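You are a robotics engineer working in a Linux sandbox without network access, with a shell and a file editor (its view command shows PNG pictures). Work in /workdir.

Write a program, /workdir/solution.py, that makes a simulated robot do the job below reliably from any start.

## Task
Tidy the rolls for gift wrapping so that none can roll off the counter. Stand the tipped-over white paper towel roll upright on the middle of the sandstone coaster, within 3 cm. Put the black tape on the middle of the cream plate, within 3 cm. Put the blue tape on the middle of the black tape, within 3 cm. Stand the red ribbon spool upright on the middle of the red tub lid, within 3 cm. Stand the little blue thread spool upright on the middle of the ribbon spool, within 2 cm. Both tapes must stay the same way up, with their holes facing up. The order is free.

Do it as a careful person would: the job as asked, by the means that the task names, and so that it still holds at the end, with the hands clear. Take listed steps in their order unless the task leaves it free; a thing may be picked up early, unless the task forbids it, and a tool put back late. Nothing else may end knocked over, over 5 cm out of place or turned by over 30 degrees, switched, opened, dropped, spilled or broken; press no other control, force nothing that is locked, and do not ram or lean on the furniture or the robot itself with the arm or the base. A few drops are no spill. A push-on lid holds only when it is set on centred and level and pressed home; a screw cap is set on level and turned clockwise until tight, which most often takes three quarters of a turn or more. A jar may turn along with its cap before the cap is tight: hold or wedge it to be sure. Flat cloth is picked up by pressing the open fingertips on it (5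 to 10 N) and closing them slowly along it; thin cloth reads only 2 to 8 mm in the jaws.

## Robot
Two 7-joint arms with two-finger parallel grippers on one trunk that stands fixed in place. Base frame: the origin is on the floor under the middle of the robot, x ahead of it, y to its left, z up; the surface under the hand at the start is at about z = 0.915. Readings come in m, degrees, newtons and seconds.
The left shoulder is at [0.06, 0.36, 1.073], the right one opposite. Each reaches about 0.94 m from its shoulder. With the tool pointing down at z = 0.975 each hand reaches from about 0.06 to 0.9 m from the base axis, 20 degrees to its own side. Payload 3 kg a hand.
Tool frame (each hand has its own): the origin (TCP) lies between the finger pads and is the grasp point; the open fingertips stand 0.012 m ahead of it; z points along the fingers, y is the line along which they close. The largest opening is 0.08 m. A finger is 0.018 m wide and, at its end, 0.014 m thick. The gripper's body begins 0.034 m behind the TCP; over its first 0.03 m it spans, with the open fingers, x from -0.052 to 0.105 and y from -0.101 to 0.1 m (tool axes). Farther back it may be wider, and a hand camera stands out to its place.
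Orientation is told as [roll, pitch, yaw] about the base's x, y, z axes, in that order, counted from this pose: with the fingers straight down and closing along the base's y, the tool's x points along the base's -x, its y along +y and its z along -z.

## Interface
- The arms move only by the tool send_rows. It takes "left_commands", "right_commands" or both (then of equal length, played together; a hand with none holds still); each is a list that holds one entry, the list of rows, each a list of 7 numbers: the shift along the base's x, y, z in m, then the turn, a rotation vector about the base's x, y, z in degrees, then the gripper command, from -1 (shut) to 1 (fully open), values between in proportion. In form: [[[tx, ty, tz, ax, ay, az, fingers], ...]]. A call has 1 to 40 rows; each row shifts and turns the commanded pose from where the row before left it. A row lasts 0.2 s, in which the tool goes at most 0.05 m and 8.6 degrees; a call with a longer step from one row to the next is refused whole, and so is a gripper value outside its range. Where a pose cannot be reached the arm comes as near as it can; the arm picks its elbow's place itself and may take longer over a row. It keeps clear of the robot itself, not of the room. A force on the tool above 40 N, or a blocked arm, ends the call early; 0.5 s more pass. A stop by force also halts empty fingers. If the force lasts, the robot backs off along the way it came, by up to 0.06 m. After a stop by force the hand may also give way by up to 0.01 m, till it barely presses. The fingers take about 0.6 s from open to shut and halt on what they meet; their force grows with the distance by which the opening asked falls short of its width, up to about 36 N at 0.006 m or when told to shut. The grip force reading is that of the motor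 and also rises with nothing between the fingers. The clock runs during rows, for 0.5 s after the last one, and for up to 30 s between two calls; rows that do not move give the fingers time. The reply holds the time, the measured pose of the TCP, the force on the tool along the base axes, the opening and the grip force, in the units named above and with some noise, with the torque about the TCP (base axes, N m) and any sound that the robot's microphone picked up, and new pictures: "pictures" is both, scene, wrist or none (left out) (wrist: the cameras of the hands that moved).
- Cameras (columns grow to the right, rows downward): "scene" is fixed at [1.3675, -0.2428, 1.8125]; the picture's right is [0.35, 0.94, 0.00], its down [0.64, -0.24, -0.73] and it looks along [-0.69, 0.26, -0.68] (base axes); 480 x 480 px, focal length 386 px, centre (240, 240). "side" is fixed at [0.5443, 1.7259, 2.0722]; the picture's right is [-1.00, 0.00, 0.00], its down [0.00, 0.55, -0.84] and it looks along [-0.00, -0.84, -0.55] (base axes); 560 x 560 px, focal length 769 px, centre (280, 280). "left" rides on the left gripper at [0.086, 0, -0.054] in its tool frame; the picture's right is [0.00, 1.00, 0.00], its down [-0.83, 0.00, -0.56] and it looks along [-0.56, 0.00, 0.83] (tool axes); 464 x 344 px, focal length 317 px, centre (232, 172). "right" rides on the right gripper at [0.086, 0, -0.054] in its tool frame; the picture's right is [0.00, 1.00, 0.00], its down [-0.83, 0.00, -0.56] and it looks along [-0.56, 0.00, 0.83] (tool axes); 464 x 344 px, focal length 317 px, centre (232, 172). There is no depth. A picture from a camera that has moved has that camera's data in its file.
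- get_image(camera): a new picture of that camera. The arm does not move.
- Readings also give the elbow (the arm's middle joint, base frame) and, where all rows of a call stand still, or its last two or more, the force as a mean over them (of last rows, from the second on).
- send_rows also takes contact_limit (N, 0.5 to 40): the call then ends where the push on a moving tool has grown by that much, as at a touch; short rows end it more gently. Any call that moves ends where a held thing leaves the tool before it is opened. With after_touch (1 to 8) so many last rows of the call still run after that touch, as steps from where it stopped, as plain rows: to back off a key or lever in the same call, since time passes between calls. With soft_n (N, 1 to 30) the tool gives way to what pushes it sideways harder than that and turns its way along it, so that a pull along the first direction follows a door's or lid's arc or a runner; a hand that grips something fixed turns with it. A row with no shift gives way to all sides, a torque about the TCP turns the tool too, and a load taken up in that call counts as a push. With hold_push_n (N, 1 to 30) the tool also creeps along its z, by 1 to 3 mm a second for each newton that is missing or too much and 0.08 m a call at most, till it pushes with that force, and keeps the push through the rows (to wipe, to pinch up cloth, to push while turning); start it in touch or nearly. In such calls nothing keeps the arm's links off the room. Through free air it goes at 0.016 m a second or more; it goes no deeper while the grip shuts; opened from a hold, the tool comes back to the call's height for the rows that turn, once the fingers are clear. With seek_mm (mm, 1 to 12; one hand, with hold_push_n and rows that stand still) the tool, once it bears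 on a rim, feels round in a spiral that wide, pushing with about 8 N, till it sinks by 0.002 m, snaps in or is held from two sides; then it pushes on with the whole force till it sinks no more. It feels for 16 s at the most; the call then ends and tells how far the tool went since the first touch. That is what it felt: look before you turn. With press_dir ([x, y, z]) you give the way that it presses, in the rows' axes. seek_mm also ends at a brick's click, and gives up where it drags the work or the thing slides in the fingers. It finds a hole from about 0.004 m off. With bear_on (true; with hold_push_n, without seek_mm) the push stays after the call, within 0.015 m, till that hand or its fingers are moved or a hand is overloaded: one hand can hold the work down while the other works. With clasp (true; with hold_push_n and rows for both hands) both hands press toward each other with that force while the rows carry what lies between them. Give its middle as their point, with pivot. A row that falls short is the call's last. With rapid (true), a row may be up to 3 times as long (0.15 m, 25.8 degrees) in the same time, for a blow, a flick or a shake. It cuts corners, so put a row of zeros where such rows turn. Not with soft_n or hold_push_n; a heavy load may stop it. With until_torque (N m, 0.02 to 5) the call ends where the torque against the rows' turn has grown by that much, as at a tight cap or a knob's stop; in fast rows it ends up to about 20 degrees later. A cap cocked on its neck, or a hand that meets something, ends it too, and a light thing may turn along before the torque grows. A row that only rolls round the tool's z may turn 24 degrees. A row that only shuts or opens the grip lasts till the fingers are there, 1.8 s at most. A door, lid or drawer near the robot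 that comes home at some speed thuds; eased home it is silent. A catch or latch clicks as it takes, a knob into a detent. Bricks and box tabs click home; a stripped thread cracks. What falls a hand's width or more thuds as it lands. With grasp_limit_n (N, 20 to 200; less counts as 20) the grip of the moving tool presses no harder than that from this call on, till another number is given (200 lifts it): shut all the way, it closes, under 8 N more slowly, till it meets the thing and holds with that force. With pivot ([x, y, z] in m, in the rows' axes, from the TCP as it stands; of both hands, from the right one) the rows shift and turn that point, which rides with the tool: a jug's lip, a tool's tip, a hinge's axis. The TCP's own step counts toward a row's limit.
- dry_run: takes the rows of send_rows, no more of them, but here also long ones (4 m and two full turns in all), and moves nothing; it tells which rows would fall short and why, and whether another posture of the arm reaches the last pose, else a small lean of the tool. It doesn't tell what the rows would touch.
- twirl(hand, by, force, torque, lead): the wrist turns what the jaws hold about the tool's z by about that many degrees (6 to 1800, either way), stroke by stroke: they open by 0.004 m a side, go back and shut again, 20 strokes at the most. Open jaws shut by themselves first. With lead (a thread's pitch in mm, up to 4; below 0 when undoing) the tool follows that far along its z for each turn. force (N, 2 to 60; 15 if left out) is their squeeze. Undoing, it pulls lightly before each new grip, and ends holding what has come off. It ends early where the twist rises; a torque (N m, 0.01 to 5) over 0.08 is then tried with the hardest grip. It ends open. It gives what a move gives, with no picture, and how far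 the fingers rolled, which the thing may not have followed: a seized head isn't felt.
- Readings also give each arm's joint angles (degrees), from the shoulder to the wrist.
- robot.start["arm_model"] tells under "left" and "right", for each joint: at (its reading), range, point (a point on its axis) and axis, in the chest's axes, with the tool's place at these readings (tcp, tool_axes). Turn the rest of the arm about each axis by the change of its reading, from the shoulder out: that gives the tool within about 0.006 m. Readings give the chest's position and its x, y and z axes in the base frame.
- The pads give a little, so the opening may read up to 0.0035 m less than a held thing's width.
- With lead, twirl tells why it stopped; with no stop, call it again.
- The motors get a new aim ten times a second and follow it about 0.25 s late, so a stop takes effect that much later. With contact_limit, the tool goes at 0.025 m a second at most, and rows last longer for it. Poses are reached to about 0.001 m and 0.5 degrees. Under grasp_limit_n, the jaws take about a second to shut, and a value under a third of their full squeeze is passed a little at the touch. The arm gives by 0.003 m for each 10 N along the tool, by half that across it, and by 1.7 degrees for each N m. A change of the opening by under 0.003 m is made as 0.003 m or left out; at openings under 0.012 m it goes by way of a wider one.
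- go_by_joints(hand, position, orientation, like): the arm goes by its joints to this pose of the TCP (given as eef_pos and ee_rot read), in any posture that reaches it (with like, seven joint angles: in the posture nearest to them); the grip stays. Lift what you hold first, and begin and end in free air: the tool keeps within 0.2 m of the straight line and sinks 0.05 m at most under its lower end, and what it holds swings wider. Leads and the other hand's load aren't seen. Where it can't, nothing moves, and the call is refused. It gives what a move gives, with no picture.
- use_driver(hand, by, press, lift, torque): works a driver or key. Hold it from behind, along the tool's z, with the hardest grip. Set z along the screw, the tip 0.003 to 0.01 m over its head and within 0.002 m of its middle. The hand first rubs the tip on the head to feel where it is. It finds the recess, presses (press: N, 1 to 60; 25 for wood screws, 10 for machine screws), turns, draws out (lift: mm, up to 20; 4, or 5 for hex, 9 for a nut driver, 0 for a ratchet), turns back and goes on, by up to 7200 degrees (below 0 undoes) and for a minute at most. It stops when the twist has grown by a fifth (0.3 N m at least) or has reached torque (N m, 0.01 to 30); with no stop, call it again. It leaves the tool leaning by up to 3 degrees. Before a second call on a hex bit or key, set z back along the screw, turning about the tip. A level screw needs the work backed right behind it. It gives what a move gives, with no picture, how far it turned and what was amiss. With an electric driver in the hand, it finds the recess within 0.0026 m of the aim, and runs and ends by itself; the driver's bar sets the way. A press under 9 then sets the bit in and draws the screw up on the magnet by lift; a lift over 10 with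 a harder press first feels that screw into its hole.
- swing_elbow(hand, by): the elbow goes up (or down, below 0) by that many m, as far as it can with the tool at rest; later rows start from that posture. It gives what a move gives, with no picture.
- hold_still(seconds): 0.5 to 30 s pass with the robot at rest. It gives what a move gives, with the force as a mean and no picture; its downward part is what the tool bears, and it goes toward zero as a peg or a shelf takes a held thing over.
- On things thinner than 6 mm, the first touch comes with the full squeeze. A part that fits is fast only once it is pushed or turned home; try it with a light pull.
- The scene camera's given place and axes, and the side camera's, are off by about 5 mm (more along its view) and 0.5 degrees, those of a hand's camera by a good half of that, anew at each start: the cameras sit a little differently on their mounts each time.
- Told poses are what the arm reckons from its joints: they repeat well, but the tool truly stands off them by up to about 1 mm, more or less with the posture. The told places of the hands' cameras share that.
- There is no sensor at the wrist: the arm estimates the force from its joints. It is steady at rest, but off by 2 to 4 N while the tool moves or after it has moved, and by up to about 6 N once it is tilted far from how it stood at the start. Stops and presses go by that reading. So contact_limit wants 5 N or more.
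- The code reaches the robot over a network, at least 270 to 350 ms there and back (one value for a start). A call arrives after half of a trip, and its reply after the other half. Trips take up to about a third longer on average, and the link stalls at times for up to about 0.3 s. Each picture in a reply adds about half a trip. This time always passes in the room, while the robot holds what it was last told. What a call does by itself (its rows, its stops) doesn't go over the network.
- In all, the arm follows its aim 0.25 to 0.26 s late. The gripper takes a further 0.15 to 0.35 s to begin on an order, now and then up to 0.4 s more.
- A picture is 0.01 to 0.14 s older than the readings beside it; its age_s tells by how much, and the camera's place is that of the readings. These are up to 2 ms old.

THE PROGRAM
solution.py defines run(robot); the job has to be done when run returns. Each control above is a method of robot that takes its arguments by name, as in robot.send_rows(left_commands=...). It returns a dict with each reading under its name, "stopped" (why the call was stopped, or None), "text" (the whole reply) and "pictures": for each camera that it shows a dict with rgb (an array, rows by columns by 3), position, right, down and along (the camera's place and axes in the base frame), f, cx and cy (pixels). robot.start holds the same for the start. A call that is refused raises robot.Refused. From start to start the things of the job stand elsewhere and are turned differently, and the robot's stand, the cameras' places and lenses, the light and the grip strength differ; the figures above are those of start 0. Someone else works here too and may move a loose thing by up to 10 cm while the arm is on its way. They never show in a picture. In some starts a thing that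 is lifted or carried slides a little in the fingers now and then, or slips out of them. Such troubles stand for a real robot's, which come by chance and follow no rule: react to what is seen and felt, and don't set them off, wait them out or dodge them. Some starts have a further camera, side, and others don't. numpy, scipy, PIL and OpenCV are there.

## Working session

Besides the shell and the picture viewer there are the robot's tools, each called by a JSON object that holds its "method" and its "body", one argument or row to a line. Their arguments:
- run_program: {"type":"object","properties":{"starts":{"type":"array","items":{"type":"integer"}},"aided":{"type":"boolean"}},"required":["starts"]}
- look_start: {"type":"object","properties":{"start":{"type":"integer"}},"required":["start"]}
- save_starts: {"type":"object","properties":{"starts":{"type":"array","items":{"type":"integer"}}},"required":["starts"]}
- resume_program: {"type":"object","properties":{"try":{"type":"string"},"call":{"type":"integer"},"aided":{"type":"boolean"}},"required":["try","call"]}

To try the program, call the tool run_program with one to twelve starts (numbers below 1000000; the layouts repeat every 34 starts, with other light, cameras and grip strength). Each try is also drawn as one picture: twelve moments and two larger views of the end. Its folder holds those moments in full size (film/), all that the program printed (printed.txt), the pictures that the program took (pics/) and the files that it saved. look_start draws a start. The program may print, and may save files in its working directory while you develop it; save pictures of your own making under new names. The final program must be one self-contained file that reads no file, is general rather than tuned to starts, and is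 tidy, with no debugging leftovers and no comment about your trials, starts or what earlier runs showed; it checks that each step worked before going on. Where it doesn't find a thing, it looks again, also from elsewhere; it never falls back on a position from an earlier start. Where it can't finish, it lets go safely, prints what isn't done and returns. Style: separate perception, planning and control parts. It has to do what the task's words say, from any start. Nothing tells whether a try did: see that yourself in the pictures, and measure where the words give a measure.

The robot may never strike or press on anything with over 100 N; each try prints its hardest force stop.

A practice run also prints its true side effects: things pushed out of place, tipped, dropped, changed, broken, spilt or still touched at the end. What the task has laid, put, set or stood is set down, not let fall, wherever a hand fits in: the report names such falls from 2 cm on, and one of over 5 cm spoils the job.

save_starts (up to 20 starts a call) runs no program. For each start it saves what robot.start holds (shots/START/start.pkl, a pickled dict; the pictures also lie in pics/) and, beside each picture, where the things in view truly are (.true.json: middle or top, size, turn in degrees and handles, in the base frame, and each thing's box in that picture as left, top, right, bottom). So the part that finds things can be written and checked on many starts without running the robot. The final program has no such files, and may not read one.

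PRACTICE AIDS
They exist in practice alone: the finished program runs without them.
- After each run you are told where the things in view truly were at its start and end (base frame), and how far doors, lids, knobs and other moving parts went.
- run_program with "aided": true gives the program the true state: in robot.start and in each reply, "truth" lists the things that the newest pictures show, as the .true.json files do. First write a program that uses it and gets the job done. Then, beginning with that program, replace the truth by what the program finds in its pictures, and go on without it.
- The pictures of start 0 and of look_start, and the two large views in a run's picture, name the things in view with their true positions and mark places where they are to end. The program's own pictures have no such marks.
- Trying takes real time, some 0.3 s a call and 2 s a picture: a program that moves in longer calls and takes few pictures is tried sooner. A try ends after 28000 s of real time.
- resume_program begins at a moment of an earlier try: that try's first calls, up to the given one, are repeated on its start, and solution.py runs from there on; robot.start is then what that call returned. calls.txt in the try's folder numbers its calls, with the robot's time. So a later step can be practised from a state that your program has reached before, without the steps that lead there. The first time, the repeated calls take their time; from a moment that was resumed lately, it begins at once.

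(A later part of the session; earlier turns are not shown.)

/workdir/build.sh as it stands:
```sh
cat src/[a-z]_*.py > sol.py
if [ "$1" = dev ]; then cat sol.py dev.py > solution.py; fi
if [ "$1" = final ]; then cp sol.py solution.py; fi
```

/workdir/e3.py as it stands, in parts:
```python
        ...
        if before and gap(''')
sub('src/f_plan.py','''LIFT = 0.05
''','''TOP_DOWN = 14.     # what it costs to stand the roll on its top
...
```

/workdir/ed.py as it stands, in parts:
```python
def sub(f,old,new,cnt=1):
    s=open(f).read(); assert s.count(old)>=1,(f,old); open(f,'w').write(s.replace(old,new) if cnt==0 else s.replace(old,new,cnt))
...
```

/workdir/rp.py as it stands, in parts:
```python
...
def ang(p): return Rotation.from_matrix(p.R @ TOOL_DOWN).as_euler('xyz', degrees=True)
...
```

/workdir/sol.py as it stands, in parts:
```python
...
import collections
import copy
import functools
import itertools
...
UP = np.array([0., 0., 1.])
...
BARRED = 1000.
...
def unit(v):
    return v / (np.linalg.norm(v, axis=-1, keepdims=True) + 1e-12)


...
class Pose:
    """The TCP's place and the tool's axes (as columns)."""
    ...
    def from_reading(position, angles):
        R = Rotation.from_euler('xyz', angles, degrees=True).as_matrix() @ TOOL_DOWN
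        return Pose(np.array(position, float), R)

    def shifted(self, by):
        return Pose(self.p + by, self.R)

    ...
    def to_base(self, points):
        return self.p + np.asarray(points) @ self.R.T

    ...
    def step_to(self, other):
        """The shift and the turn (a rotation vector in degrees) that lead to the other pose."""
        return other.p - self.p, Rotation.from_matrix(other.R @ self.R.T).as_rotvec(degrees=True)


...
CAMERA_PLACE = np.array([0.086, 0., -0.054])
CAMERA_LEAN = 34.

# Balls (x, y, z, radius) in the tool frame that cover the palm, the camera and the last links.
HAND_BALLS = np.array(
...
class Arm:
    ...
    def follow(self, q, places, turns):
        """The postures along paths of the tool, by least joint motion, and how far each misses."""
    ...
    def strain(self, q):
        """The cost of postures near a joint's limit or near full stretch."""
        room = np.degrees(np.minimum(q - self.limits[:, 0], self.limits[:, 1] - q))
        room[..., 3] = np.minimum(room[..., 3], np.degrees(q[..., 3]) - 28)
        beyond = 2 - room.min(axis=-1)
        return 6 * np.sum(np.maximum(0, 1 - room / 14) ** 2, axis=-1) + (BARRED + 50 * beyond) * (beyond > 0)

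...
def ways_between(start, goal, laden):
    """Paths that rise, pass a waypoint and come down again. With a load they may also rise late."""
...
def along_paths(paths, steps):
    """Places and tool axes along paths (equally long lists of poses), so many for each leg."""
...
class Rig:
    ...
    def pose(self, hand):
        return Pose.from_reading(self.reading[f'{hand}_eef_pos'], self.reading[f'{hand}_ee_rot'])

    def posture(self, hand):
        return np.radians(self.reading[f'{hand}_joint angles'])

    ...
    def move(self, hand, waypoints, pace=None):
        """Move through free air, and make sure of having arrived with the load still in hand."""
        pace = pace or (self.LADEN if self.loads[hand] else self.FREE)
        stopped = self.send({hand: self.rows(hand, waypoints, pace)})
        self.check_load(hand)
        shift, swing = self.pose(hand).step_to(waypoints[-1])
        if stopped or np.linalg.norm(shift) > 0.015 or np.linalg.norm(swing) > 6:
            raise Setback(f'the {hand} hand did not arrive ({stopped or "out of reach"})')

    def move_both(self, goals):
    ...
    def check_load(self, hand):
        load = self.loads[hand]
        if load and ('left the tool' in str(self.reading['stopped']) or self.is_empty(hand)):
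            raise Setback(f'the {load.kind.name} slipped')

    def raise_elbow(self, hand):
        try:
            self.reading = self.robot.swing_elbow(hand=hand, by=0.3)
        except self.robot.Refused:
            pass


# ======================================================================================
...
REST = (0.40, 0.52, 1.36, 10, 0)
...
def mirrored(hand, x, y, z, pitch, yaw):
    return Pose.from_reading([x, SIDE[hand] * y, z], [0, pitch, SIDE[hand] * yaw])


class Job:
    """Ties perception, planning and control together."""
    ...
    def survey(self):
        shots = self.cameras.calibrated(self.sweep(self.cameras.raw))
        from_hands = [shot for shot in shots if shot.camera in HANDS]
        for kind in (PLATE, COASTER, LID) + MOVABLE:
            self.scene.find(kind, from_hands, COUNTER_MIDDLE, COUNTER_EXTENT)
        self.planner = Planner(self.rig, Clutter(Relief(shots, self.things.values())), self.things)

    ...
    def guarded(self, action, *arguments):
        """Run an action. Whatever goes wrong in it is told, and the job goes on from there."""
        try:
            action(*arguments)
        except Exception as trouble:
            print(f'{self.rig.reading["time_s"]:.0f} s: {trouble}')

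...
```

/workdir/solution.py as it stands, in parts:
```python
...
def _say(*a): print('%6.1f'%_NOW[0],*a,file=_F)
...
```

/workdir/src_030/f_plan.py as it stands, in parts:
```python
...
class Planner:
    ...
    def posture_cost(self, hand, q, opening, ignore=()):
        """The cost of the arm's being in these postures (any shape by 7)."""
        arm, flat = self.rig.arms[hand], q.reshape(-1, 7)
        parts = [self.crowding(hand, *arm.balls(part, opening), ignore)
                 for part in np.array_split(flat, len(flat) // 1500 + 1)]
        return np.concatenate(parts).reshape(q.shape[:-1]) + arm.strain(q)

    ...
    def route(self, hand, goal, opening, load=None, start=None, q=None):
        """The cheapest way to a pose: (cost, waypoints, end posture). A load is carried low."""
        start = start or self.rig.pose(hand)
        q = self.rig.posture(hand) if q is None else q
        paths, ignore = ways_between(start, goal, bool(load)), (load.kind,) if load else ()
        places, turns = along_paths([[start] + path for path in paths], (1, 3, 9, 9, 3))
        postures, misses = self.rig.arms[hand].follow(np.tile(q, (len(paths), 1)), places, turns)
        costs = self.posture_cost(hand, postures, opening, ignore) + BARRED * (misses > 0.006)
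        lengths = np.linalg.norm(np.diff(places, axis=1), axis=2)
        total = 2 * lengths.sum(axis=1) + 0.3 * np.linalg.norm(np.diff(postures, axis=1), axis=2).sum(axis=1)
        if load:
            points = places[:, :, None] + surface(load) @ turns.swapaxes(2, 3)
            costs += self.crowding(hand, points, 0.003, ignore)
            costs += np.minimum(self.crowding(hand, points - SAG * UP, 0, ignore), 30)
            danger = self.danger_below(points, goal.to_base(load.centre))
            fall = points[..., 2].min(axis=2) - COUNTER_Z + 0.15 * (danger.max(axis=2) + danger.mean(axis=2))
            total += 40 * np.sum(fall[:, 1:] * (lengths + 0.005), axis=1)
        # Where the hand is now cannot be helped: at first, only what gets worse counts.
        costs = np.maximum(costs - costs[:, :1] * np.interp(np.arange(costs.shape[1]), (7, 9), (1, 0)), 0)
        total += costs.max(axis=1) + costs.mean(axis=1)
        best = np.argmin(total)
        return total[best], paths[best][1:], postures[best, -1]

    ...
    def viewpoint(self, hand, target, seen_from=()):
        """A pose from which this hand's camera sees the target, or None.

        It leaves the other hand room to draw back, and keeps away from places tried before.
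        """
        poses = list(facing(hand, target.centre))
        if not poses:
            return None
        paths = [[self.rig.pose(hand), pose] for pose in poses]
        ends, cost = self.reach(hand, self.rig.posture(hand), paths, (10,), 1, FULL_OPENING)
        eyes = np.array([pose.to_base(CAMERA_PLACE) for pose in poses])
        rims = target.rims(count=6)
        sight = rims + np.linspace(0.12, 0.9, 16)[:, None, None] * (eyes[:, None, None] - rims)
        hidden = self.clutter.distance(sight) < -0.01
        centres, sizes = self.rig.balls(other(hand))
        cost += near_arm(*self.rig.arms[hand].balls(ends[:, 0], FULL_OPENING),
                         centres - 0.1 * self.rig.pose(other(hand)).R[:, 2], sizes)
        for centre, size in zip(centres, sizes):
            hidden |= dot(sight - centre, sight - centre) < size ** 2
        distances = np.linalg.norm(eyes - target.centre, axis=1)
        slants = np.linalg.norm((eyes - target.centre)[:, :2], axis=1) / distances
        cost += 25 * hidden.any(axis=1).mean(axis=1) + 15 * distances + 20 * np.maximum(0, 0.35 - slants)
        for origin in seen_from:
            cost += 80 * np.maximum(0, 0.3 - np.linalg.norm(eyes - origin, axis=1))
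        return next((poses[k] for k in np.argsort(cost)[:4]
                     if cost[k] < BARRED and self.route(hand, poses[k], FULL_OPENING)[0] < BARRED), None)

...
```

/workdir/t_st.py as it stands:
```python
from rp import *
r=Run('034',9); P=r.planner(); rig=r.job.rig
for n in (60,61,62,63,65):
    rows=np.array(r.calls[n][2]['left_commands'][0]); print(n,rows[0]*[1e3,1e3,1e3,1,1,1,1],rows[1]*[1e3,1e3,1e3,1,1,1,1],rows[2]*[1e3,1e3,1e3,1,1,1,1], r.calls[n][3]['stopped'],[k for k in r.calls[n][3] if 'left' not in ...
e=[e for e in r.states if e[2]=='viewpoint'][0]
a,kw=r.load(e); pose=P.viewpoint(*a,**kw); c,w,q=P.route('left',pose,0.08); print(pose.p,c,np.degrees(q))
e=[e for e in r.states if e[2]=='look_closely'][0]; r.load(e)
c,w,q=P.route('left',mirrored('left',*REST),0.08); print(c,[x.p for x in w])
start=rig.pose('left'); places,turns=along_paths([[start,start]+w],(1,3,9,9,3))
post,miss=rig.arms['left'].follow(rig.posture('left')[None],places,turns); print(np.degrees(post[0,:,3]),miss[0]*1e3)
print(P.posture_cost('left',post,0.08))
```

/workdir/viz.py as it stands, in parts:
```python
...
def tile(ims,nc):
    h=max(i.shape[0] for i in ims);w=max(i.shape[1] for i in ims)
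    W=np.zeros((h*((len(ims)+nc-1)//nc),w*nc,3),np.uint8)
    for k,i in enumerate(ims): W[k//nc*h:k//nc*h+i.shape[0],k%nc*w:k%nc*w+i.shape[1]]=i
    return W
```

```bash
cd /workdir && python - <<'EOF'
from ed import *
sub('src/f_plan.py','''        costs = self.posture_cost(hand, postures, opening, ignore) + BARRED * (misses > 0.006)
''','''        costs = self.posture_cost(hand, postures, opening, ignore)
''')
sub('src/f_plan.py','''        total += costs.max(axis=1) + costs.mean(axis=1)
''','''        costs += BARRED * (misses > 0.006)
        total += costs.max(axis=1) + costs.mean(axis=1)
''')
sub('src/f_plan.py','''        eyes = np.array([pose.to_base(CAMERA_PLACE) for pose in poses])
''','''        cost += 4 * self.rig.arms[hand].strain(ends[:, 0])
        eyes = np.array([pose.to_base(CAMERA_PLACE) for pose in poses])
''')
EOF
sh build.sh; python t_st.py | tail -n +6; grep -n "out of reach" -B6 runs/029_start9/log.txt | cut -c1-170 | head -20
```

```text
[ 0.597 -0.009  1.336] 6.185729939819318 [ 21.507  34.535  15.676  30.802  10.108 112.543 -77.222]
1243.5741110239185 [array([ 0.598, -0.009,  1.45 ]), array([0.405, 0.221, 1.45 ]), array([0.4 , 0.52, 1.45]), array([0.4 , 0.52, 1.36])]
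[22.208 29.087 23.209 23.209 35.27  35.27  33.707 34.613 53.351 61.254 68.473 73.397 77.415 77.691 77.546 76.999 76.062 74.743 73.038 70.927 68.376 65.323 75.97  84.7   92.336] [  0.087  27.536  83.781  98.814 245.814  43.632  24.418   0.039   1.365   3.963   0.764   0.144   0.061   0.011   0.011   0.011   0.012   0.013   0.017   0.024   0.038   0.076   0.484   0.088
   0.032]
[[1401.599 1050.772 1350.357 1350.357    4.094    1.386    2.106    1.671    0.       0.       0.       0.       0.       0.       0.       0.       0.       0.       0.       0.       0.
     0.       0.       0.       0.   ]]
90- 211.2   #95 send r 7 (698 -253 1197) (-2 19 39) q (11 35 5 48 -14 113 -28) F (-1 0 -1) w 54.9/38 
91- 213.5   #96 send r 16 (698 -253 1177) (-2 19 39) q (10 32 5 55 -13 109 -27) F (0 1 2) w 55.2/38 stopped in row 7 (right hand): the force on the tool changed by as muc
92- 213.5 let_go right <paper towel roll (642 -314 1062) l0 b0 q1.00 w0.00 err(-30 -31 -4) t19>
93- 215.0   #97 send r 1 (698 -253 1177) (-2 19 39) q (10 32 5 55 -13 109 -27) F (1 1 2) w 80.0/0 
94- 216.1   #98 send r 1 (700 -250 1190) (-2 19 39) q (11 35 5 48 -14 113 -28) F (-0 0 1) w 80.0/0 
95- 217.5   #99 send r 4 (704 -243 1210) (-2 19 40) q (14 47 1 25 -13 124 -31) F (0 0 1) w 80.0/0 
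96: 217.5 SETBACK in let_go the right hand did not arrive (out of reach)
```

```bash
cd /workdir && cat >> t_st.py <<'EOF'
print('----')
paths=ways_between(start,mirrored('left',*REST),False)
places,turns=along_paths([[start]+p for p in paths],(1,3,9,9,3))
post,miss=rig.arms['left'].follow(np.tile(rig.posture('left'),(len(paths),1)),places,turns)
pc=P.posture_cost('left',post,0.08)
for k in range(10): print(k,paths[k][2].p,ang(paths[k][2]).round(),np.degrees(post[k,:9,3]).round(),(miss[k,:9]*1e3).round(),pc[k].round().astype(int).tolist())
EOF
python t_st.py | sed -n '/----/,$p'
```

```text
----
0 [0.499 0.256 1.348] [ -8.  -4. -57.] [ 22.  22.  22.  22.  -1.  -9. -16. -21. -26.] [0. 0. 0. 0. 3. 0. 0. 0. 0.] [1402, 1418, 1422, 1423, 2615, 3015, 3391, 3691, 3937, 4142, 4313, 4454, 4570, 4663, 4735, 4787, 4822, 4840, 4842, 4828, 4799, 4755, 4755, 4755, 4755]
1 [0.499 0.256 1.348] [ 26.  -4. 120.] [ 22.  22.  22.  22.   1.  -4.  -9. -12. -14.] [0. 0. 0. 0. 3. 0. 0. 0. 0.] [1402, 1418, 1422, 1423, 2485, 2784, 3032, 3197, 3308, 3387, 3450, 3513, 3589, 3701, 3860, 4063, 4870, 5881, 6873, 7852, 8829, 9813, 9813, 9813, 9813]
2 [0.593 0.291 1.348] [ -8.  -4. -57.] [ 22.  22.  22.  22.   5.  -2.  -7. -10. -13.] [0. 0. 0. 0. 1. 0. 0. 0. 0.] [1402, 1418, 1422, 1423, 2300, 2642, 2906, 3100, 3241, 3341, 3404, 3433, 3432, 3714, 3946, 4140, 4302, 4436, 4547, 4636, 4706, 4758, 4758, 4758, 4758]
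3 [0.593 0.291 1.348] [ 26.  -4. 120.] [22. 22. 22. 22.  8.  5.  4.  5.  8.] [0. 0. 0. 0. 1. 0. 0. 0. 0.] [1402, 1418, 1422, 1423, 2143, 2316, 2370, 2313, 2159, 1900, 1455, 1456, 1669, 2587, 3687, 4925, 6217, 7464, 8609, 9642, 10584, 11466, 11465, 11465, 11465]
4 [0.405 0.221 1.348] [ -8.  -4. -57.] [ 22.  22.  22.  22.  -5. -14. -23. -30. -35.] [0. 0. 0. 0. 8. 0. 0. 0. 0.] [1402, 1418, 1422, 1423, 2830, 3320, 3776, 4147, 4459, 4725, 4954, 5150, 5318, 5326, 5316, 5288, 5244, 5183, 5104, 5009, 4894, 4757, 4757, 4757, 4757]
5 [0.405 0.221 1.348] [ 26.  -4. 120.] [ 22.  22.  22.  22.  -3. -11. -18. -23. -27.] [0. 0. 0. 0. 5. 0. 0. 0. 0.] [1402, 1418, 1422, 1423, 2728, 3140, 3507, 3787, 4011, 4197, 4359, 4505, 4641, 4582, 4541, 4543, 4605, 4733, 5863, 7147, 8377, 9557, 9557, 9557, 9557]
6 [0.705 0.333 1.348] [ -8.  -4. -57.] [22. 22. 22. 22. 13. 11. 11. 13. 19.] [0. 0. 0. 0. 0. 0. 0. 0. 0.] [1402, 1418, 1422, 1423, 1851, 1981, 1984, 1866, 1561, 1315, 1384, 4, 1299, 1485, 2382, 3009, 3472, 3836, 4133, 4380, 4586, 4760, 4760, 4760, 4760]
7 [0.705 0.333 1.348] [ 26.  -4. 120.] [22. 22. 22. 22. 19. 28. 36. 29. 25.] [ 0.  0.  0.  0.  0.  2. 13. 23. 50.] [1402, 1418, 1422, 1423, 1579, 1082, 1, 1034, 1259, 1259, 1259, 1259, 1263, 2145, 3472, 4454, 5409, 6526, 7863, 9282, 10549, 11709, 11709, 11709, 11709]
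8 [0.293 0.178 1.348] [ -8.  -4. -57.] [ 22.  22.  22.  22. -12. -20. -30. -38. -44.] [ 0.  0.  0.  0. 25.  0.  0.  0.  0.] [1402, 1418, 1422, 1423, 3179, 3626, 4155, 4584, 4943, 5248, 5506, 5723, 5902, 5872, 5820, 5744, 5647, 5527, 5383, 5210, 5005, 4763, 4763, 4763, 4763]
9 [0.293 0.178 1.348] [ 26.  -4. 120.] [ 22.  22.  22.  22.  -9. -18. -26. -33. -39.] [ 0.  0.  0.  0. 19.  0.  0.  0.  0.] [1402, 1418, 1422, 1423, 3054, 3489, 3958, 4330, 4637, 4897, 5121, 5315, 5482, 5323, 5138, 4927, 4696, 4455, 4195, 3893, 3530, 3195, 3194, 3194, 3194]
```

```bash
cd /workdir && python - <<'EOF'
from ed import *
sub('src/f_plan.py','''        cost += 4 * self.rig.arms[hand].strain(ends[:, 0])
''','''        cost += BARRED * (ends[:, 0, ELBOW] < np.radians(45))
''')
sub('src/e_arm.py','''CAMERA_LEAN = 34.
''','''CAMERA_LEAN = 34.
ELBOW, STRAIGHT = 3, 28.    # the elbow's joint, and its angle at the arm's full stretch
''')
sub('src/e_arm.py','''        room[..., 3] = np.minimum(room[..., 3], np.degrees(q[..., 3]) - 28)
''','''        room[..., ELBOW] = np.minimum(room[..., ELBOW], np.degrees(q[..., ELBOW]) - STRAIGHT)
''')
sub('src/a_common.py','''import copy
''','''import contextlib
import copy
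''')
sub('src/g_rig.py','''        self.check_load(hand)
        shift, swing = self.pose(hand).step_to(waypoints[-1])
''','''        self.check_load(hand)
        if not stopped and np.degrees(self.posture(hand)[ELBOW]) < STRAIGHT + 1:
            self.bend_elbow(hand)
        shift, swing = self.pose(hand).step_to(waypoints[-1])
''')
sub('src/g_rig.py','''        try:
            self.reading = self.robot.swing_elbow(hand=hand, by=0.3)
        except self.robot.Refused:
            pass
''','''        with contextlib.suppress(self.robot.Refused):
            self.reading = self.robot.swing_elbow(hand=hand, by=0.3)

    def bend_elbow(self, hand):
        """Bring an arm back that has gone past its full stretch, which only its joints can do."""
        place, like = self.pose(hand).p, np.degrees(self.posture(hand))
        place, like[ELBOW] = place + 0.01 * unit(self.arms[hand].shoulder - place), 50
        with contextlib.suppress(self.robot.Refused):
            self.reading = self.robot.go_by_joints(hand=hand, position=place.tolist(), like=like.tolist(),
                                                   orientation=list(self.reading[f'{hand}_ee_rot']))
''')
EOF
cat > inject3.py <<'EOF'

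# ---- fault injection ----
def _work(self):
    self.survey(); rig=self.rig
    for hand,p,a in (('left',[0.597,-0.009,1.336],[0,-18,-116]),('right',[0.6,0.015,1.34],[0,-18,116]),('left',[0.8,0.5,1.3],[0,0,0]),('right',[0.88,-0.45,1.25],[0,12,166])):
        goal=Pose.from_reading(p,a); _say('INJECT stretch',hand)
        self.guarded(rig.move,hand,[goal]); self.guarded(rig.move,hand,[goal.shifted(UP*0.1)]); self.guarded(self.rest)
Job.work=_work
EOF
sh build.sh dev; cat inject3.py >> solution.py; awk 'length>110' sol.py; python t_st.py | sed -n 6p
```

```text
[ 0.567 -0.09   1.311] 2.166026635410999 [  31.323    3.779    6.122   91.291   26.245   54.052 -142.138]
```

{"method": "run_program", "body": {
  "starts": [9],
  "aided": true
}}

```text
start 9: the program ran to its end; ended at 110 s after 49 calls; force stops 0; side effects: none; picture: runs/035_start9/film.png
truly, at the start (base frame, m): paper towel roll middle [0.819, -0.478, 0.951], turned 76.0 degrees; sandstone coaster middle [0.643, -0.316, 0.918], turned -130.0 degrees; duct tape middle [0.417, -0.271, 0.939], turned 0.0 degrees; side plate middle [0.41, -0.021, 0.924], turned -28.0 degrees; masking tape middle [0.61, 0.219, 0.927], turned -169.0 degrees; ribbon spool middle [0.419, 0.448, 0.935], turned 84.0 degrees; food tub lid middle [0.857, 0.405, 1.013], turned -47.0 degrees; thread spool middle [0.483, 0.373, 0.931], turned -17.0 degrees; gift box lid middle [0.642, -0.041, 1.174], turned -72.0 degrees; pink gift box middle [0.642, -0.041, 1.118], turned -72.0 degrees; gift box lid middle [0.638, -0.045, 1.038], turned -81.0 degrees; pink gift box middle [0.638, -0.045, 0.981], turned -81.0 degrees; cake candles pack middle [0.806, -0.09, 1.008], turned -84.0 degrees; ribbed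 tumbler middle [0.6, -0.488, 0.989], turned -14.0 degrees; treat bags pack middle [0.855, -0.12, 1.02], turned -76.0 degrees; balloons pack middle [0.82, 0.17, 1.024], turned -100.0 degrees
truly, at the end (base frame, m): paper towel roll middle [0.819, -0.478, 0.951], turned 76.0 degrees; sandstone coaster middle [0.643, -0.316, 0.918], turned -130.0 degrees; duct tape middle [0.417, -0.271, 0.939], turned 0.0 degrees; side plate middle [0.41, -0.021, 0.924], turned -28.0 degrees; masking tape middle [0.61, 0.219, 0.927], turned -169.0 degrees; ribbon spool middle [0.419, 0.448, 0.935], turned 84.0 degrees; food tub lid middle [0.857, 0.405, 1.013], turned -47.0 degrees; thread spool middle [0.483, 0.373, 0.931], turned -17.0 degrees; ribbed tumbler middle [0.6, -0.488, 0.989], turned -14.0 degrees
61 s: the left hand did not arrive (out of reach)
76 s: the right hand did not arrive (out of reach)
78 s: the right hand did not arrive (out of reach)
88 s: the left hand did not arrive (out of reach)
90 s: the left hand did not arrive (out of reach)
101 s: the right hand did not arrive (out of reach)
104 s: the right hand did not arrive (out of reach)
NOT done: the black tape upright on the middle of the plate
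NOT done: the blue tape upright on the middle of the black tape
NOT done: the ribbon spool upright on the middle of the tub lid
NOT done: the thread spool upright on the middle of the ribbon spool
NOT done: the paper towel roll upright on the middle of the coaster
```

```bash
cd /workdir && sed -n '/INJECT/,$p' runs/035_start9/log.txt | cut -c1-175
```

```text
  33.8 INJECT stretch left
  58.6   #28 send l 17 (597 -9 1336) (0 -18 -116) q (23 36 14 28 10 114 -77) F (0 0 2) w 80.0/0 
  60.1   #29 go_b l 0 (590 -4 1331) (-0 -18 -116) q (18 27 18 44 10 107 -78) F (-1 -1 0) w 80.0/0 
  61.3   #30 send l 3 (591 -5 1345) (0 -18 -116) q (21 34 18 29 8 114 -77) F (-0 1 -0) w 80.0/0 
  66.8   #31 send l 18 (400 520 1359) (-0 10 -0) q (-14 -20 -6 95 -6 114 -22) F (-1 -1 1) w 80.0/0 
  67.9   #32 swin l 0 (400 520 1359) (-0 10 -0) q (-14 -20 -6 95 -6 114 -22) F (-1 -1 1) w 80.0/0 
  67.9 INJECT stretch right
  73.2   #33 send r 17 (596 5 1339) (0 -18 114) q (24 37 12 26 11 115 -75) F (0 -0 1) w 80.0/0 
  75.5   #34 go_b r 0 (588 0 1335) (0 -18 114) q (20 26 14 45 12 107 -77) F (-1 0 1) w 80.0/0 
  76.9   #35 send r 3 (590 2 1348) (0 -18 114) q (22 36 15 26 10 116 -75) F (-1 -1 1) w 80.0/0 
  78.5   #36 go_b r 0 (582 -4 1345) (0 -18 114) q (15 26 23 45 8 108 -76) F (-2 -1 0) w 80.0/0 
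  83.1   #37 send r 18 (400 -521 1359) (0 10 -0) q (-19 -20 -3 95 -5 114 -23) F (1 2 1) w 80.0/0 
  84.3   #38 swin r 0 (400 -520 1359) (0 10 0) q (-19 -20 -3 95 -5 114 -23) F (0 2 1) w 80.0/0 
  84.3 INJECT stretch left
  87.6   #39 send l 11 (675 507 1318) (0 3 0) q (-12 34 -3 30 1 119 -14) F (-2 -1 2) w 80.0/0 
  88.7   #40 send l 4 (675 507 1319) (0 3 0) q (-12 35 -3 29 1 120 -14) F (-1 -0 0) w 80.0/0 
  90.2   #41 go_b l 0 (666 505 1315) (0 3 0) q (-7 26 -10 45 4 112 -15) F (-1 2 1) w 80.0/0 
  93.6   #42 send l 8 (401 519 1360) (0 10 0) q (-7 -20 -11 94 -8 115 -20) F (-1 1 0) w 80.0/0 
  94.7   #43 swin l 0 (402 519 1360) (0 10 -0) q (-7 -20 -11 94 -8 115 -20) F (-2 1 -0) w 80.0/0 
  94.7 INJECT stretch right
  99.5   #44 send r 24 (778 -465 1273) (-1 12 130) q (-8 43 5 26 -11 102 -138) F (0 1 1) w 80.0/0 
 101.2   #45 go_b r 0 (768 -464 1271) (-1 12 130) q (-6 32 -1 45 -7 93 -138) F (-2 1 2) w 80.0/0 
 102.4   #46 send r 6 (778 -462 1277) (-1 12 133) q (-6 42 -1 28 -7 101 -141) F (-2 1 0) w 80.0/0 
 104.0   #47 go_b r 0 (768 -461 1274) (-1 12 133) q (-5 32 -1 46 -6 93 -141) F (-0 -2 2) w 80.0/0 
 109.0   #48 send r 20 (400 -520 1360) (0 10 0) q (-7 -20 -12 94 -7 115 -20) F (-0 -2 1) w 80.0/0 
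 110.2   #49 swin r 0 (400 -521 1360) (0 10 0) q (-7 -20 -12 94 -8 115 -20) F (-0 -1 1) w 80.0/0 
 110.2 end; MB 203 cpu 20.641268015
```

```bash
cd /workdir && sh build.sh final && cmp sol.py solution.py && cp solution.py final_036.py && awk 'length>110' solution.py; python -m pyflakes solution.py 2>&1 | head; diff final_030.py solution.py | grep -c '^[<>]'
```

```text
python3.13: No module named pyflakes
73
```

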